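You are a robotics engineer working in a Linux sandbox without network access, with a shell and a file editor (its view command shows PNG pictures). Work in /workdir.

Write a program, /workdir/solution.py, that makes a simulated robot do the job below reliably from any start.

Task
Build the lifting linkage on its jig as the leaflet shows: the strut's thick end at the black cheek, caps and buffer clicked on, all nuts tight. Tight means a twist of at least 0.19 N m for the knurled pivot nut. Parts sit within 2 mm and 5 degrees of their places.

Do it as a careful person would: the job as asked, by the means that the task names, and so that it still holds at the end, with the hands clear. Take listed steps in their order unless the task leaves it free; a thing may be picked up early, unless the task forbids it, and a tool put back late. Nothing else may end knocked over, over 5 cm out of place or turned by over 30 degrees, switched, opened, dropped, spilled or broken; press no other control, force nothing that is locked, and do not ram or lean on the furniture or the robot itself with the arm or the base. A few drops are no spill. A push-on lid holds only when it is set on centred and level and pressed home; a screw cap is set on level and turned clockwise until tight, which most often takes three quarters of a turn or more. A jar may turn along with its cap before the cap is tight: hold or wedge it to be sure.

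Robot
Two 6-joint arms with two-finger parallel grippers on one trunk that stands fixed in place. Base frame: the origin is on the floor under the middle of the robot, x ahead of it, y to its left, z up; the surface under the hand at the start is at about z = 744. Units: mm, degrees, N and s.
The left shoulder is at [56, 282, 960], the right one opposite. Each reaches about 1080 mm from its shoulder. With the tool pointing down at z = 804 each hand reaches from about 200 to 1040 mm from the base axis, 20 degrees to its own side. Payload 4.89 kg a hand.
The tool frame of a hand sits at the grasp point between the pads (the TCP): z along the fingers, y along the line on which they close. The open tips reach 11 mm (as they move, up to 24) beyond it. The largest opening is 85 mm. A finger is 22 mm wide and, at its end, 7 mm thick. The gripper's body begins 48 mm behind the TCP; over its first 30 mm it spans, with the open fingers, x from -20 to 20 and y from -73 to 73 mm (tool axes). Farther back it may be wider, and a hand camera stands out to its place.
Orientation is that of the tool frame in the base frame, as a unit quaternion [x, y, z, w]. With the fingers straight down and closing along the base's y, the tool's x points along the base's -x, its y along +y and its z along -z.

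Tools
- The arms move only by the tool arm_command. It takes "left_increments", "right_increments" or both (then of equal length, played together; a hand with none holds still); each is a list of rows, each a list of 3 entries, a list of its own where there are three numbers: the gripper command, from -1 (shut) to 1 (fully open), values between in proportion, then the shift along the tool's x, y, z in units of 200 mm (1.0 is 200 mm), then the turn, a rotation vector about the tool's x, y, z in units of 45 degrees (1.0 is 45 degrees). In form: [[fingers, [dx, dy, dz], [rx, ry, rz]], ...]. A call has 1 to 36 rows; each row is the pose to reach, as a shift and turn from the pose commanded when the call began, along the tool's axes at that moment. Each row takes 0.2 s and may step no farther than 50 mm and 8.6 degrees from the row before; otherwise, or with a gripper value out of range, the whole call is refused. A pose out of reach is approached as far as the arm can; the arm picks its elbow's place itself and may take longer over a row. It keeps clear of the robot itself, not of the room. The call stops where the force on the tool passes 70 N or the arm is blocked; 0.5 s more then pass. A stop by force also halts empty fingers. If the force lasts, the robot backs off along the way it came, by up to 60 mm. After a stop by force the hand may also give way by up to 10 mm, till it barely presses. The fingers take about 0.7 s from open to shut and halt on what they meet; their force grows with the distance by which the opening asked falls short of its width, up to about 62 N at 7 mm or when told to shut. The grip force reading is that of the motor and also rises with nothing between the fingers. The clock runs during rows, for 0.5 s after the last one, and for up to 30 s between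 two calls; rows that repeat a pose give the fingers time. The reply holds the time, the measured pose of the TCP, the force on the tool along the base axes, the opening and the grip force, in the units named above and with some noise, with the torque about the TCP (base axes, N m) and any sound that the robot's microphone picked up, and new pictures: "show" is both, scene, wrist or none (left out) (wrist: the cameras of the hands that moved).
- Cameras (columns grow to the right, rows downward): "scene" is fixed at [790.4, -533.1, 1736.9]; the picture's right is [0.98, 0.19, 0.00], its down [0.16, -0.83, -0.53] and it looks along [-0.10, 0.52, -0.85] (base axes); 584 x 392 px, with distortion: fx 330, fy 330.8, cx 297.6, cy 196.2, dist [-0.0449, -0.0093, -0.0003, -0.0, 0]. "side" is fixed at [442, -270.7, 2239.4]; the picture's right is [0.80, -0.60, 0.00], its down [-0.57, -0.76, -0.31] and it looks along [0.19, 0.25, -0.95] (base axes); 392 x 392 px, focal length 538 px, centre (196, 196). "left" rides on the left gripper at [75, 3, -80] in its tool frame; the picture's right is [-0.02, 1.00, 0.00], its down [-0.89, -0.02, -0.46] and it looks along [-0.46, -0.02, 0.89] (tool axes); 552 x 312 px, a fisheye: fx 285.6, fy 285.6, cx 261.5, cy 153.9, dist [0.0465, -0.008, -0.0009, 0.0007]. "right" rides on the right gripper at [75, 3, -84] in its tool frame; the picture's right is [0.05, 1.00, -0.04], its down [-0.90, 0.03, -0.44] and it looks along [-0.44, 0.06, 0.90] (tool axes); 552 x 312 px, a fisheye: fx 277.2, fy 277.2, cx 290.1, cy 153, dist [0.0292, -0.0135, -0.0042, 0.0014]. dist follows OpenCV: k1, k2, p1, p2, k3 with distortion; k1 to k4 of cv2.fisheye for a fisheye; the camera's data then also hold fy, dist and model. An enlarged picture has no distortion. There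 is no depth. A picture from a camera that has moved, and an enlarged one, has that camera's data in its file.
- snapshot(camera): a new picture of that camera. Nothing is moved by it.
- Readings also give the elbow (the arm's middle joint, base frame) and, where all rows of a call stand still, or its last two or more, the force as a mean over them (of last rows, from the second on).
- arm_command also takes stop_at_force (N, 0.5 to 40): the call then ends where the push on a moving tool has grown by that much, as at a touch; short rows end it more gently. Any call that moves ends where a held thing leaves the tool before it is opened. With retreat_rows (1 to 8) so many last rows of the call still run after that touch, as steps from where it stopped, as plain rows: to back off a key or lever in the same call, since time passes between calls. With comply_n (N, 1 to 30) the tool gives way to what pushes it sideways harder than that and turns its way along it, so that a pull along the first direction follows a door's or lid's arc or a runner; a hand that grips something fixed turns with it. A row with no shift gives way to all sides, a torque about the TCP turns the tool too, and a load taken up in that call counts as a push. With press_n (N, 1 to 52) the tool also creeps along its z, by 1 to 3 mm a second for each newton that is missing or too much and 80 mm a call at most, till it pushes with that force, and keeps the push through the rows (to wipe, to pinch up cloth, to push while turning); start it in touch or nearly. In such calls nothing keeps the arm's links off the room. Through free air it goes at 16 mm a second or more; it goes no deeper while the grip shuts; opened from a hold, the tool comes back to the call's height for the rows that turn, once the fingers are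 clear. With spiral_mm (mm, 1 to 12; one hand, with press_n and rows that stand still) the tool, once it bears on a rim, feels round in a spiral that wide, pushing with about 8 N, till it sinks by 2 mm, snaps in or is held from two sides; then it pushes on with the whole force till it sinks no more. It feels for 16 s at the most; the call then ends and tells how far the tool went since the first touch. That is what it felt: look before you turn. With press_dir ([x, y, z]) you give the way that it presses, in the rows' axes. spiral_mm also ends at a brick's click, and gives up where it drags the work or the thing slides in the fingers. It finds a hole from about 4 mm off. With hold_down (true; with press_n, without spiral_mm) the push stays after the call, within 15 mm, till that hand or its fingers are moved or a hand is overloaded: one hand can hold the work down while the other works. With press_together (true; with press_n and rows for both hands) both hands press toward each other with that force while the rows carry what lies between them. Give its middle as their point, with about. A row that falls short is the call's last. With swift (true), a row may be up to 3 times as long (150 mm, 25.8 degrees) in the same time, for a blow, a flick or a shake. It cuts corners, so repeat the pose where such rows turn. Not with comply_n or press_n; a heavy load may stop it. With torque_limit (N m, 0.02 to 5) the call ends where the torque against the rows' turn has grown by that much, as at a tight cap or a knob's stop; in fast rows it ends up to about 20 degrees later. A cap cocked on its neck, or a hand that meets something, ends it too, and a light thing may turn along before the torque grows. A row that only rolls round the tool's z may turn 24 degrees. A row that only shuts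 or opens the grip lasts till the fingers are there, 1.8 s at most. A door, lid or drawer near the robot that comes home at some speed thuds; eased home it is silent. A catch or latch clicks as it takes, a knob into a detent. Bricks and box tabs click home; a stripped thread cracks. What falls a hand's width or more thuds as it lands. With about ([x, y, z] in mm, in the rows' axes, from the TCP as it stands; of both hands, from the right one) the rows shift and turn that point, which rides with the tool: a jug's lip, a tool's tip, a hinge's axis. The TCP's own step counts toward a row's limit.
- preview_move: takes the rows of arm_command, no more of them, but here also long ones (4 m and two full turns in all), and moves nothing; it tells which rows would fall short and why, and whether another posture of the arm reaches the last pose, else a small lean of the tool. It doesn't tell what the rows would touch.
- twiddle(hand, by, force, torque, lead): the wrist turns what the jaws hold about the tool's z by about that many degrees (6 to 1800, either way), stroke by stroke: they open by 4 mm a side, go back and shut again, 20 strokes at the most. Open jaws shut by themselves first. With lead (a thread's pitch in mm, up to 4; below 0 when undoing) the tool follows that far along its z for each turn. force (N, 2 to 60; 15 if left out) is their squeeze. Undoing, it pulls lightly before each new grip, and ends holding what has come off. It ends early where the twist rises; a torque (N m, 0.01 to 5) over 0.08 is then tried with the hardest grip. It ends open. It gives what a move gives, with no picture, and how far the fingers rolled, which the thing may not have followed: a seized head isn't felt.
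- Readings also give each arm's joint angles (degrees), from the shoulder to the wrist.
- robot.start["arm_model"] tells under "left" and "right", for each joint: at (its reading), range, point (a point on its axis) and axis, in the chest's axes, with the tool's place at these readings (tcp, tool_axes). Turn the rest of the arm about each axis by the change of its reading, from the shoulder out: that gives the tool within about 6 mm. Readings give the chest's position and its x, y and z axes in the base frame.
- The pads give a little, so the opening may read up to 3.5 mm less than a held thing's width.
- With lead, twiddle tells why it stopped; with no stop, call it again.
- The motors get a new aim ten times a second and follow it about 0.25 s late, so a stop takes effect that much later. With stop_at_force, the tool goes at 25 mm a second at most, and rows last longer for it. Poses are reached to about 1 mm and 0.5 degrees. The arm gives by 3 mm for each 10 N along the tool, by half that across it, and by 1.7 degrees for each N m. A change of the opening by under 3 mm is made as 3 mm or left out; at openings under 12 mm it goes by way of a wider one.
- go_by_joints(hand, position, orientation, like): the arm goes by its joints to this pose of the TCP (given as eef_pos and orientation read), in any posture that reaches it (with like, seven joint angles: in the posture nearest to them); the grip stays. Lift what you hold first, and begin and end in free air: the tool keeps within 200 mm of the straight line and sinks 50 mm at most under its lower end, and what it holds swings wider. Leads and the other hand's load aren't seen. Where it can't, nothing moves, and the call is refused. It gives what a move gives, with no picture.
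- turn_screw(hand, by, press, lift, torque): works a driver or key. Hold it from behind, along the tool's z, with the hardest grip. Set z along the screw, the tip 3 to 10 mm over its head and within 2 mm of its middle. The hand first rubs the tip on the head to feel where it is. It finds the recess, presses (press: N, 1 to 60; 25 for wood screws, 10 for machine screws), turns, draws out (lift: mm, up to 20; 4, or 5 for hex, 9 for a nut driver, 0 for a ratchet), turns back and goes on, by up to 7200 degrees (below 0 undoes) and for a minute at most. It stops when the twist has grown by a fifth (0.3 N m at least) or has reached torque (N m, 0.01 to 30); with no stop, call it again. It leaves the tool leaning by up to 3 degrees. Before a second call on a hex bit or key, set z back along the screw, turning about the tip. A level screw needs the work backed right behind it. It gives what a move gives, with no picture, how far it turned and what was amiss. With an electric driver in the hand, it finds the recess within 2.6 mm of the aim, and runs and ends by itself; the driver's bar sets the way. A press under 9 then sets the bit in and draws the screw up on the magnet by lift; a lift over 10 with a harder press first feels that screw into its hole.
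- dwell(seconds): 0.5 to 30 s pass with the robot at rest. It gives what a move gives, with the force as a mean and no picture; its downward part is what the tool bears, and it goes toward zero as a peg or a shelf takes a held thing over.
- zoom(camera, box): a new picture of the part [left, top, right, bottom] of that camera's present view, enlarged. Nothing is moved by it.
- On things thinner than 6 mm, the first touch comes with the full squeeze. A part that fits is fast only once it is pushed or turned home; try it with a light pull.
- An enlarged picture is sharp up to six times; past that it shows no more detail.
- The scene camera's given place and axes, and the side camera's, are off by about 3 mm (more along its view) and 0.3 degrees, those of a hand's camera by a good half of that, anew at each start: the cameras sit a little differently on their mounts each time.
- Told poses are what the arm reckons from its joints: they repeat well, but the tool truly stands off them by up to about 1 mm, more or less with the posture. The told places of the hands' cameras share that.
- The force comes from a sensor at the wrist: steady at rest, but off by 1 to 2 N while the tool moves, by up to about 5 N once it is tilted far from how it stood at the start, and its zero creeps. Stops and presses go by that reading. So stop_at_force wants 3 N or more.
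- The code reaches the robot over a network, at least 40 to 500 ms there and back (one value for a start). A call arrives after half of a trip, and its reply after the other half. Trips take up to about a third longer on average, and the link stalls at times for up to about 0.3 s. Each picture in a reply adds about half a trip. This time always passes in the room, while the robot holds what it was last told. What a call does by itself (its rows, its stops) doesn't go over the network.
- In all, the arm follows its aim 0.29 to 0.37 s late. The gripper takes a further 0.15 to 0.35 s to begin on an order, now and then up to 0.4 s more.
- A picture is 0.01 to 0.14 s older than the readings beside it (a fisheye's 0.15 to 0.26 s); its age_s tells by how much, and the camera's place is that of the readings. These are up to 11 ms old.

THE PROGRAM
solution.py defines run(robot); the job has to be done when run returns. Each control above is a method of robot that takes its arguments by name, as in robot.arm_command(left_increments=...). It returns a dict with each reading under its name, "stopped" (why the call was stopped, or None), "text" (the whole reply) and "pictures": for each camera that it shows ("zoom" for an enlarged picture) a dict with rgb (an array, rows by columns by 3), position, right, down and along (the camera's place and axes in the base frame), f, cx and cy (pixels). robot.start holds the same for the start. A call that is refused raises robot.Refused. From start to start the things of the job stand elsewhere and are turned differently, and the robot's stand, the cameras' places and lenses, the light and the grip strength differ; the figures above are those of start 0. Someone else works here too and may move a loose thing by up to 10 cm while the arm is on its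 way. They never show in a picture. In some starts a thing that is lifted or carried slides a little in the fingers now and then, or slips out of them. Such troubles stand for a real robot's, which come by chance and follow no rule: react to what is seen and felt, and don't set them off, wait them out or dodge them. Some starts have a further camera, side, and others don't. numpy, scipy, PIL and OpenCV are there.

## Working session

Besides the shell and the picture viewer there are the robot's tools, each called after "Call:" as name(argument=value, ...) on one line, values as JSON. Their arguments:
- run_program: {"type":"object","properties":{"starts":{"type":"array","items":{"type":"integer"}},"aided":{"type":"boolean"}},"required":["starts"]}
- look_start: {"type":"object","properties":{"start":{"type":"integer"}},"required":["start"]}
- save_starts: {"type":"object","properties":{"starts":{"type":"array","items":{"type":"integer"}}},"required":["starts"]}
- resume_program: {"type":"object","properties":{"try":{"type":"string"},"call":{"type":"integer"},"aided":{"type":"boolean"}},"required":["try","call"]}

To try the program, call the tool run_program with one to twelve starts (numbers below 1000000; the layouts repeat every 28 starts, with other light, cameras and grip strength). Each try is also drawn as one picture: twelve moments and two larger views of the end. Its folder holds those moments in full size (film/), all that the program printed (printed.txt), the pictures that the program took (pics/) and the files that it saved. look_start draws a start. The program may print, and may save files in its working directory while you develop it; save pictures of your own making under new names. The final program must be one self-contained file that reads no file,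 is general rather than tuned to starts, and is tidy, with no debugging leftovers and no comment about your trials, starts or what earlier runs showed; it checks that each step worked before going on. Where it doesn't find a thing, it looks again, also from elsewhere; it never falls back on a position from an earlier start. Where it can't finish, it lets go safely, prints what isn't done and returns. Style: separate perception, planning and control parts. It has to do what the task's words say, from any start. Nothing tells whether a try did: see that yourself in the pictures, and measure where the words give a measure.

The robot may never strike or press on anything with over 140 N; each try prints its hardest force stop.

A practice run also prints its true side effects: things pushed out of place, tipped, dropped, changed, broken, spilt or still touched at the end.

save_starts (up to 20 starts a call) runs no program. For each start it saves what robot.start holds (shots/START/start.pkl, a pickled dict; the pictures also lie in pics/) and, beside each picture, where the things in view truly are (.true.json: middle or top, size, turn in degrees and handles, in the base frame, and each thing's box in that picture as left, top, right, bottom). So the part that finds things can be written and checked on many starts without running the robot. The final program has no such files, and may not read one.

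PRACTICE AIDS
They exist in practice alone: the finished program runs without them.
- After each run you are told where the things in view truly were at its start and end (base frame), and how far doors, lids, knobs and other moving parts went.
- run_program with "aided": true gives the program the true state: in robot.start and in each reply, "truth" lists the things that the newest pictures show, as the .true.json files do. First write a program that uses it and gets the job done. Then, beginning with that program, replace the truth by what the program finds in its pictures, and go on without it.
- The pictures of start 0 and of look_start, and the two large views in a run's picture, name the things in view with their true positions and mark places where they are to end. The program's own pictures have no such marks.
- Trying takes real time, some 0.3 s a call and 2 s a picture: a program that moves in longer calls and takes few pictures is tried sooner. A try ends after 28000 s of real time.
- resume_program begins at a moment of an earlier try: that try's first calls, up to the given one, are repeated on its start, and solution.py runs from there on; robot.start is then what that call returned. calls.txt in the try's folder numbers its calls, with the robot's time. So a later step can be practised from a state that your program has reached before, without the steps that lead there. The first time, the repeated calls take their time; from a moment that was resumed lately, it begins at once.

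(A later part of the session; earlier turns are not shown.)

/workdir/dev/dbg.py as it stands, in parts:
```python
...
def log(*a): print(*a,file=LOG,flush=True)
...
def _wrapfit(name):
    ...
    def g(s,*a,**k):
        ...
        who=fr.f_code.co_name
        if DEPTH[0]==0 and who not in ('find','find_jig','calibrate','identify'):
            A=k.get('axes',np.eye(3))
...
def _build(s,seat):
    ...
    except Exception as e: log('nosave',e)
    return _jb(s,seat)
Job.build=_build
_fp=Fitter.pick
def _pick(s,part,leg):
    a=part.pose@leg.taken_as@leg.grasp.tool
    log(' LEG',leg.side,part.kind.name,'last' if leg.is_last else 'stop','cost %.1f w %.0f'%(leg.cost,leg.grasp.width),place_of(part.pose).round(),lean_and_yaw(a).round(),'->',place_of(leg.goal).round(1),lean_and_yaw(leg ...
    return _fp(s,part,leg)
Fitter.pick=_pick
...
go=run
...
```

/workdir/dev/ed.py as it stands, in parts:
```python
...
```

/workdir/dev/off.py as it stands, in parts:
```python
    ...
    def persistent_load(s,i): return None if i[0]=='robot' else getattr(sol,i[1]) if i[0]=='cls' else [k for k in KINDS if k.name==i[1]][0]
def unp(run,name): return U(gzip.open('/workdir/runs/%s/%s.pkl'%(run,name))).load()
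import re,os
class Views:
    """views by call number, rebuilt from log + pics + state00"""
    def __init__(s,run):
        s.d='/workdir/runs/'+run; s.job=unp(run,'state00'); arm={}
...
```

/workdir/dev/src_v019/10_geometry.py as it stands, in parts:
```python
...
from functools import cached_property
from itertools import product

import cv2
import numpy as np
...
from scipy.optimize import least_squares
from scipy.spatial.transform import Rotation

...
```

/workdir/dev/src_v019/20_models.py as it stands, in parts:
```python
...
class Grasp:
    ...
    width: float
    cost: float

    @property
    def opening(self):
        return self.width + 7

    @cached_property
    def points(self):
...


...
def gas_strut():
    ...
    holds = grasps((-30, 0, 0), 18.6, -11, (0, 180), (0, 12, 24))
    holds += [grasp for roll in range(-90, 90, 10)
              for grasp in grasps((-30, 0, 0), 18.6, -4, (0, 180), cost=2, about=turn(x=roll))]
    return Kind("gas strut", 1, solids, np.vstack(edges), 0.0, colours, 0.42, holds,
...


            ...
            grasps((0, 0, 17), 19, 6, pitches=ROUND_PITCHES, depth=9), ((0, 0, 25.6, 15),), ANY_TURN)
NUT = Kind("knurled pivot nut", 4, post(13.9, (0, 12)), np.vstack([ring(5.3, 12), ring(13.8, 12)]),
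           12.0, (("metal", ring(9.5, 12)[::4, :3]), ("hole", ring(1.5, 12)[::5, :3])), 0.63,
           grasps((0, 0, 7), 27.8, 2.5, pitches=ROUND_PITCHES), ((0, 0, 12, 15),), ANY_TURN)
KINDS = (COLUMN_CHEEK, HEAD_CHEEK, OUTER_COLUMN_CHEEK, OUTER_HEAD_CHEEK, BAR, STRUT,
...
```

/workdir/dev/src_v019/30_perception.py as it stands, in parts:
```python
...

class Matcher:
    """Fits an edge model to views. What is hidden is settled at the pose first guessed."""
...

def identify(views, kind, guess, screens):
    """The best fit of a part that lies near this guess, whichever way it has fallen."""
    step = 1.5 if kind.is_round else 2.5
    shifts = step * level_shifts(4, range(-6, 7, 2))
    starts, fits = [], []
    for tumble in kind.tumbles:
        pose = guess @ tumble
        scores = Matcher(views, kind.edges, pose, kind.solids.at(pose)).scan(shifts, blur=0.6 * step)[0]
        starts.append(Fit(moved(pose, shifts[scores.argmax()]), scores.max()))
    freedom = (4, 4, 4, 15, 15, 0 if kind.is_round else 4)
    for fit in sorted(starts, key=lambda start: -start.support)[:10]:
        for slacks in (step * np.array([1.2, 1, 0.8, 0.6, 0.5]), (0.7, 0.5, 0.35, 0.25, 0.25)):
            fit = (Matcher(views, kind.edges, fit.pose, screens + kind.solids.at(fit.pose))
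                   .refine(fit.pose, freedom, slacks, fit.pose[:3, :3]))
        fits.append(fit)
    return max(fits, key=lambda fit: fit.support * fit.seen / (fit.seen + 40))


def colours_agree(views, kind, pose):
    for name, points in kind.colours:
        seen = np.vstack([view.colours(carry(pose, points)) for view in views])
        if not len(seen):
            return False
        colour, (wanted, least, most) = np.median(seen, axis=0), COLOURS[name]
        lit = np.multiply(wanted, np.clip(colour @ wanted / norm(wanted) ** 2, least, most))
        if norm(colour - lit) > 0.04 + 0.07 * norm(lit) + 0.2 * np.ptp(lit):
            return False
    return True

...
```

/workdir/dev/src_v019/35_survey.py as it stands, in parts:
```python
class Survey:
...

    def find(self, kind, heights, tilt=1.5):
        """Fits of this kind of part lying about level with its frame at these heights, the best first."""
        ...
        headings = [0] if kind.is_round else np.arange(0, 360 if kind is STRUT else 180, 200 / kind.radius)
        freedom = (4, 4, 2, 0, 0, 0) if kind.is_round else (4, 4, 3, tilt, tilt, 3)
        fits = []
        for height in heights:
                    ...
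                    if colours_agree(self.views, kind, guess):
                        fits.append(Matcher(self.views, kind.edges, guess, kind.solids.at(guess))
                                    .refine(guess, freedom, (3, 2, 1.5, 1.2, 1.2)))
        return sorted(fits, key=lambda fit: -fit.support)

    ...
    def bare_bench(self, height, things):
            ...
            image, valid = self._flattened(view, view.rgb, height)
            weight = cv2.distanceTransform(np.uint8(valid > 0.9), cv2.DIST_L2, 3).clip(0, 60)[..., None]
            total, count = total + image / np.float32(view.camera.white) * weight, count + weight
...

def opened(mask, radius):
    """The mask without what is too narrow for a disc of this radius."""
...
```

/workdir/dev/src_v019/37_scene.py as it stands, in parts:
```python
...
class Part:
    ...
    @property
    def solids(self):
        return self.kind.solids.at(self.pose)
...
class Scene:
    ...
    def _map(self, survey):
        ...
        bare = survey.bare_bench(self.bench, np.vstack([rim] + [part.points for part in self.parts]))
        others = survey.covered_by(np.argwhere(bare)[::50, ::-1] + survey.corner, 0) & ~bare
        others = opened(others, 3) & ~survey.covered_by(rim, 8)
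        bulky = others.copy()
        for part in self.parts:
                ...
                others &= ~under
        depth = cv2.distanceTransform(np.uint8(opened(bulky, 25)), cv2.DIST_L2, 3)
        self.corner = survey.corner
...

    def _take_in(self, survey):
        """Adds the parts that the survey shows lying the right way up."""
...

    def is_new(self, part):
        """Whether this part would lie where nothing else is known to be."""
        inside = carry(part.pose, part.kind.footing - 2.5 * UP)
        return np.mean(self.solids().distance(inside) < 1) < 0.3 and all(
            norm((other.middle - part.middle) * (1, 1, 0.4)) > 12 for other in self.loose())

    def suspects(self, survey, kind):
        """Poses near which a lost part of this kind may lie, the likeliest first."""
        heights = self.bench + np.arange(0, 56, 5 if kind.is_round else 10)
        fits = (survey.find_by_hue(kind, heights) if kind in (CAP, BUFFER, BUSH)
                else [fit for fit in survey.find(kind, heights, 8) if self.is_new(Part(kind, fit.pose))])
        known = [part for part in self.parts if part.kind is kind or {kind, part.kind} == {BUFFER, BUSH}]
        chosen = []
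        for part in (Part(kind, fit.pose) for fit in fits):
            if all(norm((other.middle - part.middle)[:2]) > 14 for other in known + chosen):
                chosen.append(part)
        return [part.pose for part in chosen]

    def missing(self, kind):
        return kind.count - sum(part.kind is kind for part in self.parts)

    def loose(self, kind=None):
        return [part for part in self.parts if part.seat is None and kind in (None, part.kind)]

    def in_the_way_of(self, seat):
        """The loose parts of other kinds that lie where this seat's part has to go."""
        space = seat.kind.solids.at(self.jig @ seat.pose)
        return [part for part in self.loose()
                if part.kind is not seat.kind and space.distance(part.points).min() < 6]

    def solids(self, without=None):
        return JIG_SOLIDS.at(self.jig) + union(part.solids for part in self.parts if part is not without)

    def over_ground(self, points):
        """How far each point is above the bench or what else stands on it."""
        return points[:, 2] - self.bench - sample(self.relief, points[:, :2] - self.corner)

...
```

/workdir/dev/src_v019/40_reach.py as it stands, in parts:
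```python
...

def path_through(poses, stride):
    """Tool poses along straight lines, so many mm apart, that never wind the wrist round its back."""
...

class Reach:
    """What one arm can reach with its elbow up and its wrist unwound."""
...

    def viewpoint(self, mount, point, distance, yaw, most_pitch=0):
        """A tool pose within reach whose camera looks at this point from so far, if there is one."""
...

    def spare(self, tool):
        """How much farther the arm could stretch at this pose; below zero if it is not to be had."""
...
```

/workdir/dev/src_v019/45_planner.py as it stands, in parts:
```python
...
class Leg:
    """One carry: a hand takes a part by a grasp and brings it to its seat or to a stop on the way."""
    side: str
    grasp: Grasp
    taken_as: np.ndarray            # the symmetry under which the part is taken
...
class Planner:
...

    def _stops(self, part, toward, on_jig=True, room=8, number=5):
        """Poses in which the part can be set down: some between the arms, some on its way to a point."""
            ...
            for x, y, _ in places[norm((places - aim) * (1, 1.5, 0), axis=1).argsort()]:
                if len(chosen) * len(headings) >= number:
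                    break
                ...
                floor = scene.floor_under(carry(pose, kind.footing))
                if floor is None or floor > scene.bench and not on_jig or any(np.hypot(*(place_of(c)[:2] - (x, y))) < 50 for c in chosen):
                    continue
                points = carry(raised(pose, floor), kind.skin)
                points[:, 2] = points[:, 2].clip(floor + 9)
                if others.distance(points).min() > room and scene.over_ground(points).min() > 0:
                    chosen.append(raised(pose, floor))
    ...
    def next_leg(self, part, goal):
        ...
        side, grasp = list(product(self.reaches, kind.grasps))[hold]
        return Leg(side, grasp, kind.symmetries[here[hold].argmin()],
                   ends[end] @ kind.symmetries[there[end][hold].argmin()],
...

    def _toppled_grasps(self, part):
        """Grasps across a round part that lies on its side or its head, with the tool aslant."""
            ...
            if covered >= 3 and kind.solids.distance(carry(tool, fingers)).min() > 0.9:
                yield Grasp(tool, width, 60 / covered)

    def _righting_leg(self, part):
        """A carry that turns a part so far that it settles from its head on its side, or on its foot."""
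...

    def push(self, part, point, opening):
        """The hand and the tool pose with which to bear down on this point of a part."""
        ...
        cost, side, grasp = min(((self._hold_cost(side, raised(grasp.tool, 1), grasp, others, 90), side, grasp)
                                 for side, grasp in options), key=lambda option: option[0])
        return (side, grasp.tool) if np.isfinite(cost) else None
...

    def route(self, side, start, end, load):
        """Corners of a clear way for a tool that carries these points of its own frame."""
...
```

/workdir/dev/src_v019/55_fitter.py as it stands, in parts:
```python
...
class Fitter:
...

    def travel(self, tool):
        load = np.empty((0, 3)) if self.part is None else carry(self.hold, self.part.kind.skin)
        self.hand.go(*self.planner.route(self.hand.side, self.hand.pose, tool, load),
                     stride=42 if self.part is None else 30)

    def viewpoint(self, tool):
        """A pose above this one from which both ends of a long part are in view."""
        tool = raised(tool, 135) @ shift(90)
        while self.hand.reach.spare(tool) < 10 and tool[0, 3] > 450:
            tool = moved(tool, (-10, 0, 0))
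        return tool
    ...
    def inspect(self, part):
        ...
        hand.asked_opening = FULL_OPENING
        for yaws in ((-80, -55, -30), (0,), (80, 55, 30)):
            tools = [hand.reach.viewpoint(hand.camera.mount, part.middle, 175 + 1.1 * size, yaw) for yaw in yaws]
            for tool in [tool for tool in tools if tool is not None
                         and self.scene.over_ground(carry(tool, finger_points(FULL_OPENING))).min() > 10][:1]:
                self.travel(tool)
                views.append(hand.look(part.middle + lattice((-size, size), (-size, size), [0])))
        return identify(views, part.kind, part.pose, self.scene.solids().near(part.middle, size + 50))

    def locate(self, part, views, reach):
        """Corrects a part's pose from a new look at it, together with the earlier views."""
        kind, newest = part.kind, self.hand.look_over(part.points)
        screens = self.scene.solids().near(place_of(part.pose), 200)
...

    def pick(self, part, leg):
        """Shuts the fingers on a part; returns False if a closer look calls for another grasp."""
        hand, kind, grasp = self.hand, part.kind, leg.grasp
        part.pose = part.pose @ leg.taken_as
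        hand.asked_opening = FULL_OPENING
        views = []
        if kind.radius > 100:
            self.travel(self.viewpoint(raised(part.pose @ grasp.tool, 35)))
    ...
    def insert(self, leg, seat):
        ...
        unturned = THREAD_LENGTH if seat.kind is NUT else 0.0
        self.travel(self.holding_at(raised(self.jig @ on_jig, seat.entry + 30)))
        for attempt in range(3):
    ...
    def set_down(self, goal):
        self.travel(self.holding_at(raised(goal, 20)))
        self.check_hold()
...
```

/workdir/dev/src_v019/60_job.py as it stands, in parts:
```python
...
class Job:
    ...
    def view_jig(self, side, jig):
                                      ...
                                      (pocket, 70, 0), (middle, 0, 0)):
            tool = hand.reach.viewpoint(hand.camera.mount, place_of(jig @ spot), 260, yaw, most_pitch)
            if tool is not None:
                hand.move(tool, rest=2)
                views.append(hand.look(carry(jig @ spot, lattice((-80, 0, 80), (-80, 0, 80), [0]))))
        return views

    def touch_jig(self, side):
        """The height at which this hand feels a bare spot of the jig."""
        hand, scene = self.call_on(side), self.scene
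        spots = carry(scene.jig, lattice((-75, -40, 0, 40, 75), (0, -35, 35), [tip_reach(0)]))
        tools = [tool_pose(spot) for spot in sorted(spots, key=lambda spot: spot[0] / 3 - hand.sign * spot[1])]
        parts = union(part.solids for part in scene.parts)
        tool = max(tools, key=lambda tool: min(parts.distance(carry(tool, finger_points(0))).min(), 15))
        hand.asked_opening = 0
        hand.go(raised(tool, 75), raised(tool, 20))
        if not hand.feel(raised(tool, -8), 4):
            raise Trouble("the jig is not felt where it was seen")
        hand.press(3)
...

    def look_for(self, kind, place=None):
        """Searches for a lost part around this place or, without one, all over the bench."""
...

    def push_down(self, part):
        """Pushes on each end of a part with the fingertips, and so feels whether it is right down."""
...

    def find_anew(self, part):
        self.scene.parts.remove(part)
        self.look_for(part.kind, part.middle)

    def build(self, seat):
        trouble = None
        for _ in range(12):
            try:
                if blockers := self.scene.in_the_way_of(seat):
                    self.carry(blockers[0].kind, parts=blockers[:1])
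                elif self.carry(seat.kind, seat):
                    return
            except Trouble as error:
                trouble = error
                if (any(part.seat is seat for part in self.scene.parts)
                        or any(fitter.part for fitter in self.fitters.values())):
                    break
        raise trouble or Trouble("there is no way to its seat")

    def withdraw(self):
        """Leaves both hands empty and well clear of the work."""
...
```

View /workdir/view/a.png

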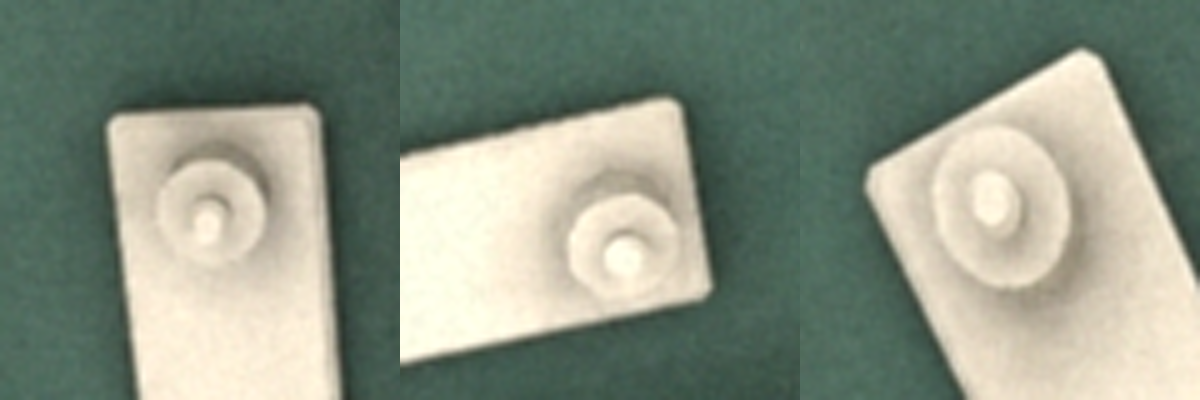

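```bash
cd /workdir/dev && python3 - <<'E'
from ed import *
# ---------------- models
sub('20_models.py','''    cost: float

    @property
    def opening(self):
        return self.width + 7
''','''    cost: float
    slack: float = 7.0              # by how much wider the fingers come and go

    @property
    def opening(self):
        return self.width + self.slack
''')
sub('20_models.py','''    holds += [grasp for roll in range(-90, 90, 10)
              for grasp in grasps((-30, 0, 0), 18.6, -4, (0, 180), cost=2, about=turn(x=roll))]''',
'''    holds += [grasp for x, cost in ((-30, 2), (-60, 16), (0, 16)) for roll in range(-90, 90, 10)
              for grasp in grasps((x, 0, 0), 18.6, -4, (0, 180), cost=cost, about=turn(x=roll))]''')
sub('20_models.py','''NUT = Kind("knurled pivot nut", 4, post(13.9, (0, 12)), np.vstack([ring(5.3, 12), ring(13.8, 12)]),
''','''NUT = Kind("knurled pivot nut", 4, post(13.9, (0, 12)),
           np.vstack([ring(5.3, 12), ring(13.8, 12), ring(5.3, 0), ring(13.2, 0)]),
''')
# ---------------- perception
between('30_perception.py','def identify(','def colours_agree','''def identify(views, kind, guess, screens):
    """The best fit of a part that lies near this guess, whichever way it has fallen."""
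    step, spin = (1.5, 0) if kind.is_round else (2.5, 4)

    def fitted(pose):
        for slacks in (step * np.array([1.2, 1, 0.8, 0.6, 0.5]), (0.7, 0.5, 0.35, 0.25, 0.25)):
            matcher = Matcher(views, kind.edges, pose, screens + kind.solids.at(pose))
            fit = matcher.refine(pose, (4, 4, 4, 15, 15, spin), slacks, pose[:3, :3])
            pose = fit.pose
        return fit

    def merit(fit):
        return fit.support * fit.seen / (fit.seen + 40)

    shifts, starts = step * level_shifts(4, range(-6, 7, 2)), []
    for tumble in kind.tumbles:
        pose = guess @ tumble
        scores = Matcher(views, kind.edges, pose, kind.solids.at(pose)).scan(shifts, blur=0.6 * step)[0]
        starts.append(Fit(moved(pose, shifts[scores.argmax()]), scores.max()))
    best = max((fitted(start.pose) for start in best_first(starts)[:8]), key=merit)
    for jolt in np.random.default_rng(0).normal(size=(10 if best.support > 0.3 else 0, 5)):
        wobble = turn(*jolt[3:] * 8 * np.minimum(1, 30 / np.ptp(kind.edges[:, 1::-1], axis=0)))
        best = max(best, fitted(best.pose @ shift(*kind.middle) @ wobble @ shift(*jolt[:3] - kind.middle)),
                   key=merit)
    return best


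''')
sub('30_perception.py','''class Matcher:''','''def best_first(fits):
    return sorted(fits, key=lambda fit: -fit.support)


class Matcher:''')
sub('35_survey.py','return sorted(fits, key=lambda fit: -fit.support)','return best_first(fits)',0)
sub('35_survey.py','''                        fits.append(Matcher(self.views, kind.edges, guess, kind.solids.at(guess))
                                    .refine(guess, freedom, (3, 2, 1.5, 1.2, 1.2)))
''','''                        fits.append(self.fit(kind, guess, tilt))
''')
sub('35_survey.py','''        freedom = (4, 4, 2, 0, 0, 0) if kind.is_round else (4, 4, 3, tilt, tilt, 3)
''','')
sub('35_survey.py','''    def find(self, kind''','''    def fit(self, kind, guess, tilt=1.5):
        freedom = (4, 4, 2, 0, 0, 0) if kind.is_round else (4, 4, 3, tilt, tilt, 3)
        matcher = Matcher(self.views, kind.edges, guess, kind.solids.at(guess))
        return matcher.refine(guess, freedom, (3, 2, 1.5, 1.2, 1.2))

    def find(self, kind''')
# ---------------- scene
between('37_scene.py','    def is_new(','    def suspects','''    def is_new(self, part):
        """Whether this part would lie where nothing else is known to be."""
        inside = carry(part.pose, part.kind.footing - 2.5 * UP)
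        return np.mean(self.solids().distance(inside) < 1) < 0.3 and all(
            norm((other.middle - part.middle) * (1, 1, 0.4)) > 12
            for other in self.loose() if abs(other.kind.radius - part.kind.radius) < 40)

    def bears(self, part):
        """Whether this part would rest on something, and be sunk into nothing."""
        gap = self.solids().distance(part.points).min()
        over_bench = part.points[:, 2].min() - self.bench
        on_stand = over_bench < 25 and sample(self.relief, part.points[:, :2] - self.corner).any()
        return gap > -3.5 and over_bench > -2.5 and (min(gap, over_bench) < 4 or on_stand)

    def gone_from(self, survey, place):
        """The loose parts near this place that the survey does not show where they were."""
        fits = {part: survey.fit(part.kind, part.pose)
                for part in self.loose() if norm(part.middle - place) < 200}
        return [part for part, fit in fits.items() if fit.seen and fit.support < 0.6 * part.kind.least_support]

''')
between('37_scene.py','    def in_the_way_of','    def solids','''    def in_the_way_of(self, seat):
        """The loose parts that lie where this seat's part has to go."""
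        space = seat.kind.solids.at(self.jig @ seat.pose)
        return [part for part in self.loose() if space.distance(part.points).min() < 6]

    def crowding(self, parts):
        """The two loose parts that lie closest to these, if they lie within a finger's width."""
        space = union(part.solids for part in parts)
        gaps = {part: space.distance(part.points).min() for part in self.loose() if part not in parts}
        return [part for part in sorted(gaps, key=gaps.get)[:2] if gaps[part] < 22]

''')
sub('37_scene.py','''    def over_ground(''','''    def heights(self, without):
        """A map of how high over the bench things stand."""
        heights = np.zeros_like(self.relief)
        prisms = [carry(pose, lattice(*zip(-half, half))) for pose, half, _ in self.solids(without).prisms]
        for corners in sorted(prisms, key=lambda corners: corners[:, 2].max()):
            hull = cv2.convexHull(np.int32(corners[:, :2] - self.corner))
            cv2.fillConvexPoly(heights, hull, corners[:, 2].max() - self.bench)
        return np.maximum(heights, self.relief)

    def free_room(self, without):
        """A map of how far the bench is bare around each place."""
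        empty = np.uint8(self.heights(without) == 0)
        return np.minimum(self.room, cv2.distanceTransform(empty, cv2.DIST_L2, 3))

    def over_ground(''')
# ---------------- reach
between('40_reach.py','    def viewpoint(','    def spare','''    def viewpoints(self, mount, point, distance, yaw, most_pitch=0):
        """Tool poses within reach whose camera looks at this point from so far, the most upright first."""
        tools = [tool_pose((0, 0, 0), yaw, pitch) for pitch in range(most_pitch, -40, -3)]
        tools = [moved(tool, point - carry(tool @ mount, (0, 0, distance))) for tool in tools]
        return [tool for tool in tools if self.spare(tool) > 15]

''')
between('40_reach.py','def path_through','class Reach','''def between(start, end, share):
    """The tool pose at this share of a straight way that never winds the wrist round its back."""
    first, last = (np.r_[place_of(pose), lean_and_yaw(pose)] for pose in (start, end))
    x, y, z, *lean, yaw = first + share * (last - first)
    return moved(tool_pose((x, y, z), yaw), turned=(*lean, 0))


def path_through(poses, stride):
    """Tool poses along straight lines, at most so many mm and 8 degrees apart."""
    path = []
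    for start, end in zip(poses, poses[1:]):
        *lean, yaw = lean_and_yaw(end) - lean_and_yaw(start)
        count = max(norm(place_of(end) - place_of(start)) / stride, (norm(lean) + abs(yaw)) / 8, 1)
        path += [between(start, end, share) for share in np.linspace(0, 1, int(np.ceil(count)) + 1)[1:]]
    return path


''')
# ---------------- planner
sub('10_geometry.py','from scipy.spatial','from scipy.sparse.csgraph import dijkstra\nfrom scipy.spatial')
sub('45_planner.py','def _stops(self, part, toward, on_jig=True, room=8, number=5):','def _stops(self, part, toward, on_jig):')
sub('45_planner.py','len(headings) >= number','len(headings) >= 5')
sub('45_planner.py','''                if floor is None or floor > scene.bench and not on_jig or any(np.hypot(*(place_of(c)[:2] - (x, y))) < 50 for c in chosen):
''','''                taken = any(norm(place_of(other)[:2] - (x, y)) < 50 for other in chosen)
                if taken or floor is None or floor > scene.bench and not on_jig:
''')
sub('45_planner.py','.min() > room and','.min() > 8 and')
sub('45_planner.py','yield Grasp(tool, width, 60 / covered)','yield Grasp(tool, width, 60 / covered, 7 + (2 * kind.radius - width) * (axis[2] < -0.5))')
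between('45_planner.py','    def _righting_leg','    def push','''    def _open_spots(self, part):
        """Three places on the bench with much room around them, not too far from this part."""
        scene, spots = self.scene, []
        places = lattice(np.r_[480:821:20], np.r_[-640:641:20], [scene.bench])
        merit = (sample(scene.free_room(part), places[:, :2] - scene.corner).clip(0, 90)
                 - norm(places - part.middle, axis=1) / 12)
        for _ in range(3):
            spots.append(places[merit.argmax()])
            merit[norm(places - spots[-1], axis=1) < 50] = -np.inf
        return spots

    def _righting_leg(self, part):
        """A carry that turns a part from its head on to its side, or from its side on to its foot."""
        scene, best = self.scene, None
        wanted, leeway = (0, 8) if tilt_of(part.pose) < 135 else (90, 3)
        others, plain = scene.solids(without=part) + scene.felt, part.kind.grasps[0]
        spots, holds = self._open_spots(part), list(self._toppled_grasps(part))

        def cost_of(side, tool, grasp):
            return self._hold_cost(side, tool, grasp, others.near(place_of(tool), 130), 50)

        for side in self.reaches:
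            ends = []
            for pitch in (-45, -38, -30, -20, 20, 30, 38, 45):
                tools = [tool_pose(spot, yaw, pitch) for spot in spots for yaw in range(-90, 91, 30)]
                tools = [raised(tool, scene.bench + 1 - carry(tool, plain.points)[:, 2].min())
                         for tool in tools]
                ends.append(min(((cost_of(side, tool, plain), tool) for tool in tools), key=itemgetter(0)))
            for grasp in holds:
                taking = cost_of(side, part.pose @ grasp.tool, grasp)
                for setting, tool in ends if np.isfinite(taking) else ():
                    goal = tool @ inv(grasp.tool)
                    fall = carry(goal, part.kind.skin)[:, 2].min() - scene.bench
                    cost = (taking + setting + self.STOP_COST + max(fall, 0) ** 2 / 4
                            + ((tilt_of(goal) - wanted) / leeway) ** 2)
                    if cost < (best.cost if best else np.inf):
                        best = Leg(part, side, grasp, np.eye(4), raised(goal, max(-fall, 0)), False, cost)
        return best

''')
sub('10_geometry.py','from itertools import product\n','from itertools import product\nfrom operator import itemgetter\n')
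sub('45_planner.py','key=lambda option: option[0])','key=itemgetter(0))')
sub('45_planner.py','''    side: str
    grasp''','''    part: Part
    side: str
    grasp''')
sub('45_planner.py','return Leg(side, grasp, kind','return Leg(part, side, grasp, kind')
sub('45_planner.py','''    def _toppled_grasps''','''    def best_leg(self, parts, goal=None):
        """The next carry of the one among these parts that is easiest to bring to the goal."""
        legs = filter(None, (self.next_leg(part, goal) for part in parts))
        return min(legs, key=lambda leg: leg.cost + norm(place_of(leg.goal) - leg.part.middle) / 120,
                   default=None)

    def _toppled_grasps''')
between('45_planner.py','    def route(',None,'''    def route(self, side, start, end):
        """Corners of a way for an empty hand, above all parts and round taller things."""
        points = finger_points(50)[::3]
        hang = max(pose[2, 3] - carry(pose, points)[:, 2].min() for pose in (start, end))
        level = self.scene.jig[2, 3] + 70 + hang
        above = [raised(pose, max(0.0, level - pose[2, 3])) for pose in (start, end)]

        def fault(corners):
            path = path_through(corners, 30)
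            return (sum(self.scene.over_ground(carry(pose, points)).min() < 10 for pose in path)
                    + sum(self.reaches[side].spare(pose) < 0 for pose in path))

        options = [above]
        for back in (40, 80, 140, 200) if fault(above) else ():
            options.append([above[0], *(moved(pose, (-back, 0, 0)) for pose in above), above[1]])
        return [*min(options, key=fault), end]

    def _bends(self, side, start, end, toll):
        """The tool poses at the bends of the cheapest way over this map of costs."""
        ends = np.array([place_of(start), place_of(end)])
        spans = [np.arange(low - 120, high + 121, 35) for low, high in np.sort(ends[:, :2], axis=0).T]
        middle = raised(between(start, end, 0.5), 40)
        places = [place for place in lattice(*spans, [middle[2, 3]])
                  if self.reaches[side].spare(moved(middle, place - place_of(middle))) > 25]
        nodes = np.vstack([ends, *places])[:, :2] - self.scene.corner
        nodes = nodes[(np.arange(len(nodes)) < 2) | (sample(self.scene.room, nodes) > 10)]
        ways = nodes - nodes[:, None]
        costs = sum(sample(toll, nodes[:, None] + share * ways) for share in np.arange(0.5, 32) / 32)
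        before = dijkstra(costs * norm(ways, axis=2), indices=1, return_predecessors=True)[1]
        chain = [0]
        while before[chain[-1]] >= 0:
            chain.append(before[chain[-1]])
        gone = np.cumsum(norm(np.diff(nodes[chain], axis=0), axis=1))
        bends = [between(start, end, length / gone[-1]) for length in gone[:-1]]
        for bend, node in zip(bends, chain[1:]):
            bend[:2, 3] = nodes[node] + self.scene.corner
        return bends

    def carrying_route(self, side, start, end, part, hold):
        """A way to above the end that keeps the held part low, and off other things as far as it can."""
        scene, kind = self.scene, part.kind
        heights = scene.heights(part)
        toll = (1 + 3 * np.exp(-scene.free_room(part) / 20)
                + cv2.GaussianBlur(heights, (0, 0), 8 + kind.radius / 8) / 6)
        bends = self._bends(side, start, end, toll) if kind.radius < 100 else []
        path = [start, start, *path_through([start, *bends, end], 22)]
        clear = np.maximum(cv2.dilate(heights, np.ones((21, 21))) + 10 + kind.radius / 12, 31)
        points = np.vstack([finger_points(50)[::2], carry(hold, kind.skin)])
        levels = []
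        for pose in path:
            x, y, z = carry(pose, points).T
            levels.append(pose[2, 3] + (sample(clear, np.c_[x, y] - scene.corner) + scene.bench - z).max())
        levels[-1] = max(levels[-1], end[2, 3])
        levels = ndimage.grey_dilation(levels, structure=[-36, -18, 0, 0, 0, -18, -36])
        return [raised(pose, level - pose[2, 3]) for pose, level in zip(path, levels)]
''')
# ---------------- fitter
between('55_fitter.py','    def travel(','    def viewpoint','''    def travel(self, tool):
        self.hand.go(*self.planner.route(self.hand.side, self.hand.pose, tool))

    def bring_over(self, pose):
        """Carries the held part to this pose, or as low over it as is clear."""
        hand = self.hand
        hand.go(*self.planner.carrying_route(hand.side, hand.pose, self.holding_at(pose), self.part, self.hold),
                stride=30)

''')
between('55_fitter.py','        for yaws in ((-80','    def locate(','''        for yaws in ((-80, -55, -30), (0,), (80, 55, 30)):
            tools = [tool for yaw in yaws
                     for tool in hand.reach.viewpoints(hand.camera.mount, part.middle, 175 + 1.1 * size, yaw)
                     if self.scene.over_ground(carry(tool, finger_points(FULL_OPENING))).min() > 10
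                     and self.scene.solids().distance(carry(tool, finger_points(FULL_OPENING))).min() > 8]
            if tools:
                self.travel(tools[0])
                views.append(hand.look(part.middle + lattice((-size, size), (-size, size), [0])))
        return identify(views, part.kind, part.pose, self.scene.solids().near(part.middle, size + 50))

''')
sub('55_fitter.py','''    def pick(self, part, leg):''','''    def pick(self, leg):''')
sub('55_fitter.py','''        hand, kind, grasp = self.hand, part.kind, leg.grasp
''','''        hand, part, grasp = self.hand, leg.part, leg.grasp
''')
sub('55_fitter.py','''        views = []
        if kind.radius > 100:''','''        views = []
        if part.kind.radius > 100:''')
sub('55_fitter.py','self.travel(self.holding_at(raised(self.jig @ on_jig, seat.entry + 30)))','self.bring_over(raised(self.jig @ on_jig, seat.entry + 14))')
sub('55_fitter.py','self.travel(self.holding_at(raised(goal, 20)))','self.bring_over(raised(goal, 20))')
# ---------------- job
sub('60_job.py','''            tool = hand.reach.viewpoint(hand.camera.mount, place_of(jig @ spot), 260, yaw, most_pitch)
            if tool is not None:
                hand.move(tool, rest=2)
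''','''            if tools := hand.reach.viewpoints(hand.camera.mount, place_of(jig @ spot), 260, yaw, most_pitch):
                hand.move(tools[0], rest=2)
''')
between('60_job.py','    def touch_jig','        hand.asked_opening = 0','''    def touch_jig(self, side):
        """The height at which this hand feels a bare spot of the jig, if it reaches one."""
        hand, scene = self.call_on(side), self.scene
        spots = carry(scene.jig, lattice((-185, -75, -40, 0, 40, 75, 185), (0, -35, 35), [tip_reach(0)]))
        things = JIG_GUIDES.at(scene.jig) + union(part.solids for part in scene.parts)
        tools = [tool for tool in map(tool_pose, spots[norm(spots - place_of(scene.jig), axis=1).argsort()])
                 if things.distance(carry(tool, finger_points(0))).min() > 10]
        tool = max(tools, key=lambda tool: min(hand.reach.spare(raised(tool, 80)), 120), default=None)
        if tool is None or hand.reach.spare(raised(tool, 80)) < 5:
            return None
''')
between('60_job.py','    def look_for(','    def push_down','''    def look_for(self, kind, survey):
        """Looks closely at the places where this survey suggests a lost part, till it is found."""
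        for pose in self.scene.suspects(survey, kind)[:3]:
            fit = self.nearest_fitter(place_of(pose)).inspect(Part(kind, pose))
            upside_down = kind is NUT and fit.pose[2, 2] < 0
            part = Part(kind, fit.pose @ shift(*2 * kind.middle) @ turn(x=180) if upside_down else fit.pose)
            log('   INSPECT', kind.name, place_of(pose).round(), 'sup %.2f n %d tilt %.0f z %.1f'%(fit.support, fit.seen, tilt_of(fit.pose), part.points[:,2].min()-self.scene.bench), self.scene.is_new(part), self.scene.bears(part))
            if fit.support > 0.5 and fit.seen > 60 and self.scene.is_new(part) and self.scene.bears(part):
                self.scene.parts.append(part)
                return

    def find_anew(self, part):
        """Searches around a part whose place is in doubt, for it and for what it may have knocked aside."""
        place = part.middle
        survey = Survey(self.nearest_fitter(place).look_around(place), place[:2] - 280, (560, 560))
        self.scene.parts.remove(part)
        knocked = self.scene.gone_from(survey, place)
        for other in knocked:
            log('   KNOCKED', other.kind.name, other.middle.round())
            self.scene.parts.remove(other)
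        for lost in (part, *knocked):
            self.look_for(lost.kind, survey)

    def advance(self, seat):
        """Takes the next step toward filling this seat."""
        scene, planner, kind = self.scene, self.planner, seat.kind
        if not scene.loose(kind):
            self.look_for(kind, Survey(self.overview()))
        goal, in_the_way = scene.jig @ seat.pose, scene.in_the_way_of(seat)
        parts = in_the_way or scene.loose(kind)
        if len(in_the_way) > 1 or in_the_way and parts[0].kind is not kind:
            leg = planner.best_leg(parts)
        elif in_the_way and parts[0].is_over(goal) and kind is not NUT:
            parts[0].pose, parts[0].seat = goal, seat
            return self.push_down(parts[0])
        else:
            leg = planner.best_leg(parts, goal)
        leg = leg or planner.best_leg(scene.crowding(parts))
        if leg is None:
            scene.felt = Solids()
            raise Trouble(f"no {kind.name} is found within reach")
        return self.carry(leg, seat)

    def carry(self, leg, seat):
        self.call_on(leg.side)
        fitter, part = self.fitters[leg.side], leg.part
        try:
            if not fitter.pick(leg):
                return
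            fitter.lift()
            if leg.is_last:
                is_down = fitter.insert(leg, seat) and fitter.looks_seated(part)
            else:
                fitter.set_down(leg.goal)
        except Trouble:
            self.recover(part, fitter)
            raise
        if leg.is_last and not is_down:
            self.push_down(part)
        elif part.kind.is_round and tilt_of(part.pose) > 3:
            self.find_anew(part)

''')
between('60_job.py','''    def find_anew(self, part):
        self.scene.parts.remove(part)''','    def withdraw','''    def build(self, seat):
        trouble = Trouble("there is no way to its seat")
        for _ in range(14):
            try:
                self.advance(seat)
            except Trouble as error:
                trouble = error
                if self.scene.is_filled(seat) or any(fitter.part for fitter in self.fitters.values()):
                    break
            if self.scene.is_filled(seat):
                return
        raise trouble

''')
sub('37_scene.py','''    def loose(''','''    def is_filled(self, seat):
        return any(part.seat is seat for part in self.parts)

    def loose(''')
s=open('dbg.py').read()
s=s.replace("def _pick(s,part,leg):\n","def _pick(s,leg):\n    part=leg.part\n").replace("return _fp(s,part,leg)","return _fp(s,leg)")
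s=s.replace("('find','find_jig','calibrate','identify')","('fit','find_jig','calibrate','fitted')")
s=s.replace("    return _jb(s,seat)","    savepics(); return _jb(s,seat)")
open('dbg.py','w').write(s)
E
python3 build.py dbg drop; cat build.py
```

```text
import sys, glob
src='\n\n'.join(open(f).read().strip('\n')+'\n' for f in sorted(glob.glob('/workdir/dev/src/*.py')))
open('/workdir/dev/sol.py','w').write(src)
for d in sys.argv[1:]: src+='\n\n'+open(f'/workdir/dev/{d}.py').read()
open('/workdir/solution.py','w').write(src)
```

```bash
cd /workdir/dev && python3 - <<'E'
from ed import *
sub('45_planner.py','dijkstra(costs * norm(ways, axis=2), indices','dijkstra(costs * norm(ways, axis=2) + 100, indices')
E
python3 build.py dbg drop; cat > t9.py <<'E'
from off import *
ims=[]
for run in sys.argv[1:]:
    job=unp(run,'state00'); sc=job.scene; pl=job.planner; H=sc.heights(None)
    im=np.dstack([np.uint8(np.clip(H*4,0,255))]*3); im[...,1]+=np.uint8((sc.room>0)&(H==0))*40; im=np.ascontiguousarray(im); out=[]; t0=time.time(); tr=0
    for seat in leaflet():
        for k in range(6):
            way=sc.in_the_way_of(seat); goal=sc.jig@seat.pose
            leg=pl.best_leg(way) if way and way[0].kind is not seat.kind else pl.best_leg(sc.loose(seat.kind),goal)
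            p=leg.part; hold=inv(leg.grasp.tool); t=time.time()
            r=pl.carrying_route(leg.side,raised(p.pose@leg.taken_as@leg.grasp.tool,25),raised(leg.goal@leg.grasp.tool,seat.entry+14 if leg.is_last else 20),p,hold); tr+=time.time()-t
            z=[carry(q@hold,p.kind.skin)[:,2].min()-sc.bench for q in r]; sp=min(pl.reaches[leg.side].spare(q) for q in r)
            out.append('%s %d:%.0f/%.0f/%.0f%s'%(p.kind.name.split()[-1],len(r),np.median(z),max(z),z[-1],' SPARE%.0f'%sp if sp<5 else ''))
            cv2.polylines(im,[np.int32([place_of(q)[:2]-sc.corner for q in r])],False,{CAP:(255,60,60),BUFFER:(255,255,0),BUSH:(255,150,0),NUT:(0,200,255)}.get(p.kind,(255,0,255)),2)
            p.pose=leg.goal
            if leg.is_last: p.seat=seat; break
    print(run,'%.0fs route %.1fs'%(time.time()-t0,tr),' '.join(out)); ims.append(np.ascontiguousarray(im.transpose(1,0,2)[::-1,::-1])[60:-60,120:-120])
show(ims,2,0.5)
E
python3 t9.py 019_start1 019_start5 019_start6 019_start17
```

```text
019_start1 11s route 1.2s cheek 9:32/32/32 cheek 11:32/36/32 strut 16:54/81/59 cap 22:31/72/72 cap 14:31/54/54 buffer 28:31/76/69 bush 19:32/80/80 bush 23:31/80/80 bush 18:31/81/81 bush 10:36/81/81 bar 14:88/89/89 bar 16:31/89/89 cheek 40:58/81/81 cheek 35:31/81/81 nut 22:31/80/80 nut 22:31/80/80 nut 11:47/81/81 nut 24:31/81/81
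019_start5 10s route 1.2s cheek 23:32/32/32 cheek 9:32/38/32 strut 18:44/81/63 cap 28:31/72/72 cap 11:58/76/58 buffer 21:33/76/76 bush 15:66/80/80 bush 15:31/80/80 bush 15:31/81/81 bush 20:31/81/81 bar 15:89/89/89 bar 13:33/89/89 cheek 17:31/81/81 cheek 16:31/81/81 nut 19:31/80/80 nut 27:31/80/80 nut 32:31/81/81 nut 25:31/81/81
019_start6 11s route 1.3s cheek 27:32/35/35 cheek 23:32/36/32 strut 17:36/81/63 cap 25:31/70/70 cap 26:31/31/31 cap 14:33/72/62 buffer 18:31/72/72 bush 15:44/81/81 bush 19:31/81/81 bush 12:31/80/80 bush 13:31/80/80 bar 15:89/89/89 bar 12:34/89/89 cheek 15:31/81/81 cheek 18:31/81/81 nut 20:31/81/81 nut 24:31/81/81 nut 16:31/80/80 nut 20:31/80/80
019_start17 12s route 1.3s cheek 27:84/120/32 cheek 30:34/97/35 strut 14:43/82/64 cap 23:31/72/72 cap 35:31/72/72 buffer 34:31/76/69 bush 10:40/80/80 bush 26:31/80/80 bush 11:31/81/81 bush 21:31/81/81 bar 24:61/89/89 bar 24:72/89/89 cheek 15:31/81/81 cheek 17:31/81/81 nut 36:31/80/80 nut 34:31/80/80 nut 18:31/81/81 nut 21:31/81/81
```

View /workdir/view/a.png

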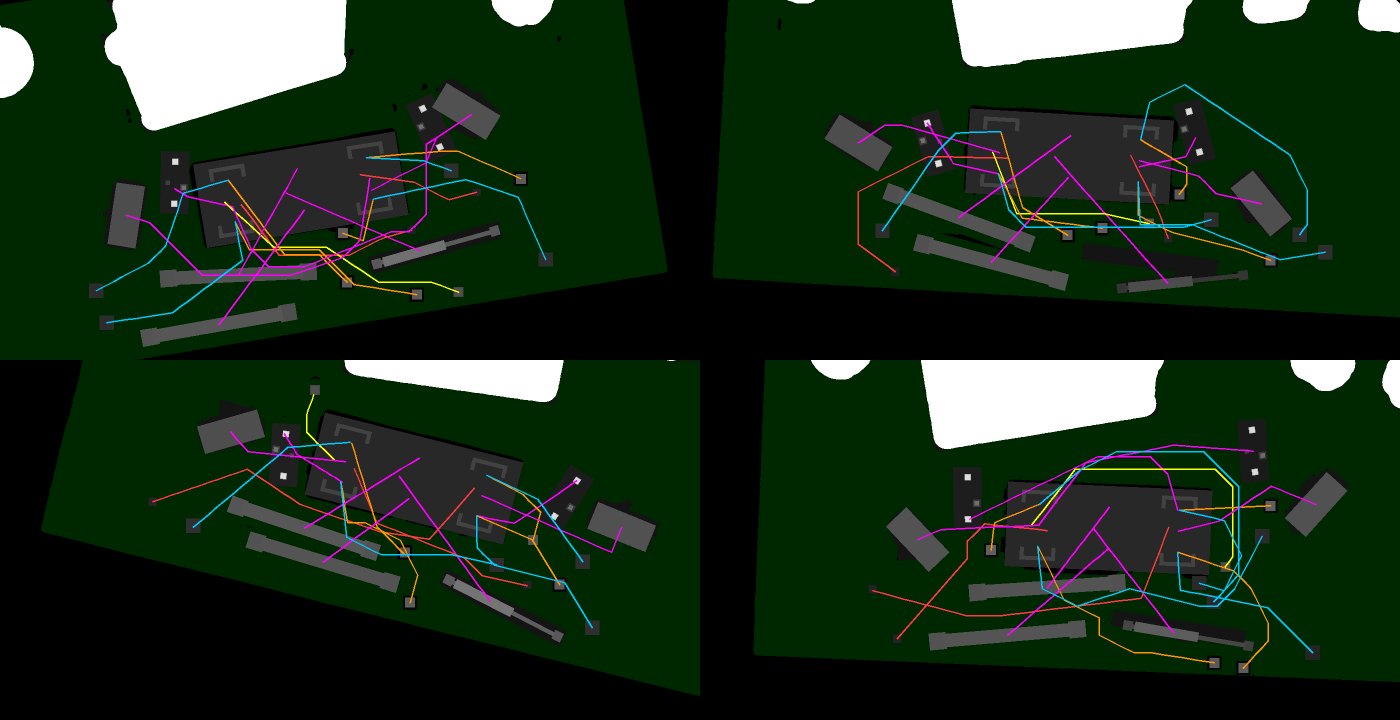

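```bash
cd /workdir/dev && python3 - <<'E'
from ed import *
sub('37_scene.py','''        others = survey.covered_by(np.argwhere(bare)[::50, ::-1] + survey.corner, 0) & ~bare
        others = opened(others, 3) & ~survey.covered_by(rim, 8)
''','''        top = survey.covered_by(np.argwhere(bare)[::50, ::-1] + survey.corner, 0)
        others = opened(top & ~bare, 3) & ~survey.covered_by(rim, 8)
''')
between('37_scene.py','        depth = cv2.distanceTransform(np.uint8(opened(bulky','    def _take_in','''        depth = inland(opened(bulky, 25))
        self.corner = survey.corner
        self.room = inland(bare)
        self.leeway = inland(top & (depth == 0))        # from the bench's edge and from tall things
        self.relief = np.float32(np.where(depth > 0, np.minimum(80 + 2.5 * depth, 300),
                                          5 * opened(others, 5)))

''')
sub('37_scene.py','''        empty = np.uint8(self.heights(without) == 0)
        return np.minimum(self.room, cv2.distanceTransform(empty, cv2.DIST_L2, 3))
''','''        return np.minimum(self.room, inland(self.heights(without) == 0))
''')
sub('35_survey.py','cv2.distanceTransform(np.uint8(valid > 0.9), cv2.DIST_L2, 3).clip','inland(valid > 0.9).clip')
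sub('35_survey.py','''def opened(''','''def inland(mask):
    """How far each cell lies within the mask."""
    return cv2.distanceTransform(np.uint8(mask), cv2.DIST_L2, 3)


def opened(''')
sub('45_planner.py','''        toll = (1 + 3 * np.exp(-scene.free_room(part) / 20)
''','''        toll = (1 + 3 * np.exp(-scene.free_room(part) / 20) + 40 * np.exp(-scene.leeway / 35)
''')
s=open('off.py').read()
s=s.replace("def unp(run,name): return U(gzip.open('/workdir/runs/%s/%s.pkl'%(run,name))).load()","""def unp(run,name):
    r=U(gzip.open('/workdir/runs/%s/%s.pkl'%(run,name))).load(); sc=r[0] if isinstance(r,tuple) else r.scene
    if not hasattr(sc,'leeway'):
        top=np.zeros(sc.room.shape,np.uint8); cv2.fillConvexPoly(top,cv2.convexHull(np.int32(np.argwhere(sc.room>0)[::50,::-1])),1); sc.leeway=inland((top>0)&(sc.relief<50))
    return r""")
s+='''
def survey_of(W,n):
    sc,kind,ns,corner,size,_=unp(W.d.split('/')[-1],'scene%03d'%n); return sc,kind,Survey([W[k] for k in ns],corner,size)
'''
open('off.py','w').write(s)
E
python3 build.py dbg drop; python3 t9.py 019_start17 | cut -c1-400; cat > t8.py <<'E'
from off import *
# suspects + gone_from on every local search of run 019
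for r in (1,4,5,6,17,19):
    W=Views('019_start%d'%r); out=[]
    for f in sorted(glob.glob(W.d+'/scene*.pkl')):
        n=int(f.split('scene')[-1][:-4]); sc,kind,ns,corner,size,_=unp('019_start%d'%r,'scene%03d'%n)
        if len(ns)>3: continue
        sc,kind,S=survey_of(W,n); place=np.r_[corner+280,sc.bench]
        rel=[(round(S.fit(p.kind,p.pose).support/p.kind.least_support,2),S.fit(p.kind,p.pose).seen,p.kind.name.split()[-1]) for p in sc.loose() if norm(p.middle-place)<200]
        out.append('%d:%s'%(n,sorted(rel)[:1]))
        if kind is STRUT: print([(place_of(p).round(),round(heading(p))) for p in sc.suspects(S,kind)[:3]])
    print(r,' '.join(out))
for r,F,k,g,n in ((1,36,STRUT,shift(617,-116,744)@turn(z=-76),129),(6,184,BUSH,shift(747,-385,747),441),(5,307,NUT,None,1059),(17,293,NUT,shift(709,-15,795),897),(17,273,NUT,shift(691,-159,790),857)):
    W=Views('019_start%d'%r); sc,kind,S=survey_of(W,n)
    if g is None: g=sc.suspects(S,k)[1]
    t=time.time(); f=identify(W.of(F),k,g,sc.solids().near(place_of(g),k.radius+64)); p=Part(k,f.pose); print(r,k.name,'%.2f'%f.support,f.seen,p.middle,round(tilt_of(f.pose)),sc.is_new(p),sc.bears(p),'%.1fs'%(time.time()-t))
    if r==5: show([draw(v,[(e,f.pose,(255,0,255))]) for v,e,_ in Matcher(W.of(F),k.edges,f.pose,k.solids.at(f.pose)).shown],3,0.6)
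E
python3 t8.py
```

```text
019_start17 13s route 1.4s cheek 24:32/32/32 cheek 28:39/73/36 strut 14:43/82/64 cap 23:31/72/72 cap 34:31/54/54 buffer 24:31/69/69 bush 10:40/80/80 bush 27:32/80/80 bush 11:31/81/81 bush 20:31/81/81 bar 24:61/89/89 bar 24:72/89/89 cheek 15:31/81/81 cheek 17:31/81/81 nut 34:31/80/80 nut 31:31/80/80 nut 17:31/81/81 nut 22:31/81/81
[(array([ 617., -117.,  743.]), -76), (array([ 585., -106.,  753.]), 76), (array([606.,  90., 785.]), -81)]
1 129:[(0.42, 294, 'cap')]
[(array([621., -75., 791.]), 81)]
4 77:[(1.31, 968, 'bar')] 112:[(1.38, 294, 'cap')] 159:[(1.37, 293, 'cap')]
5 98:[(1.27, 352, 'buffer')] 1016:[] 1059:[] 194:[(1.37, 989, 'bar')] 625:[(1.61, 598, 'bush')] 651:[(1.71, 570, 'bush')] 698:[(1.4, 785, 'bar')] 762:[(1.49, 231, 'nut')] 806:[(1.5, 231, 'nut')] 854:[(1.42, 1086, 'bar')] 971:[(1.5, 231, 'nut')]
6 94:[(1.29, 231, 'nut')] 173:[(1.36, 603, 'bush')] 190:[(1.38, 231, 'nut')] 239:[(1.32, 231, 'nut')] 263:[(1.28, 231, 'nut')] 308:[(1.42, 558, 'cheek')] 351:[(1.29, 795, 'bar')] 396:[(1.27, 889, 'bar')] 441:[(1.33, 231, 'nut')]
17 153:[(1.35, 1086, 'bar')] 170:[(1.21, 472, 'cheek')] 216:[(1.18, 481, 'cheek')] 242:[(1.2, 558, 'cheek')] 268:[] 494:[(1.42, 913, 'bar')] 539:[(1.27, 482, 'cheek')] 584:[(1.41, 933, 'bar')] 626:[(1.54, 231, 'nut')] 671:[] 857:[] 897:[]
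19 100:[(1.47, 231, 'nut')] 171:[(1.3, 1086, 'bar')] 218:[(1.45, 231, 'nut')] 243:[(1.26, 805, 'bar')] 327:[(1.42, 292, 'cap')] 363:[(1.42, 294, 'cap')] 380:[(1.39, 293, 'cap')] 397:[(1.44, 294, 'cap')] 414:[(1.42, 294, 'cap')] 431:[(1.41, 294, 'cap')]
1 gas strut 0.65 1518 [ 617.05 -116.92  743.18] 10 True True 3.7s
6 flanged bush 0.66 541 [ 747.72 -385.05  758.46] 102 True True 4.4s
5 knurled pivot nut 0.28 304 [ 971.6  -124.31  779.32] 123 True True 3.2s
17 knurled pivot nut 0.65 239 [709.02 -11.34 799.66] 26 True True 3.7s
17 knurled pivot nut 0.57 231 [ 691.12 -159.08  794.21] 0 True True 3.8s
```

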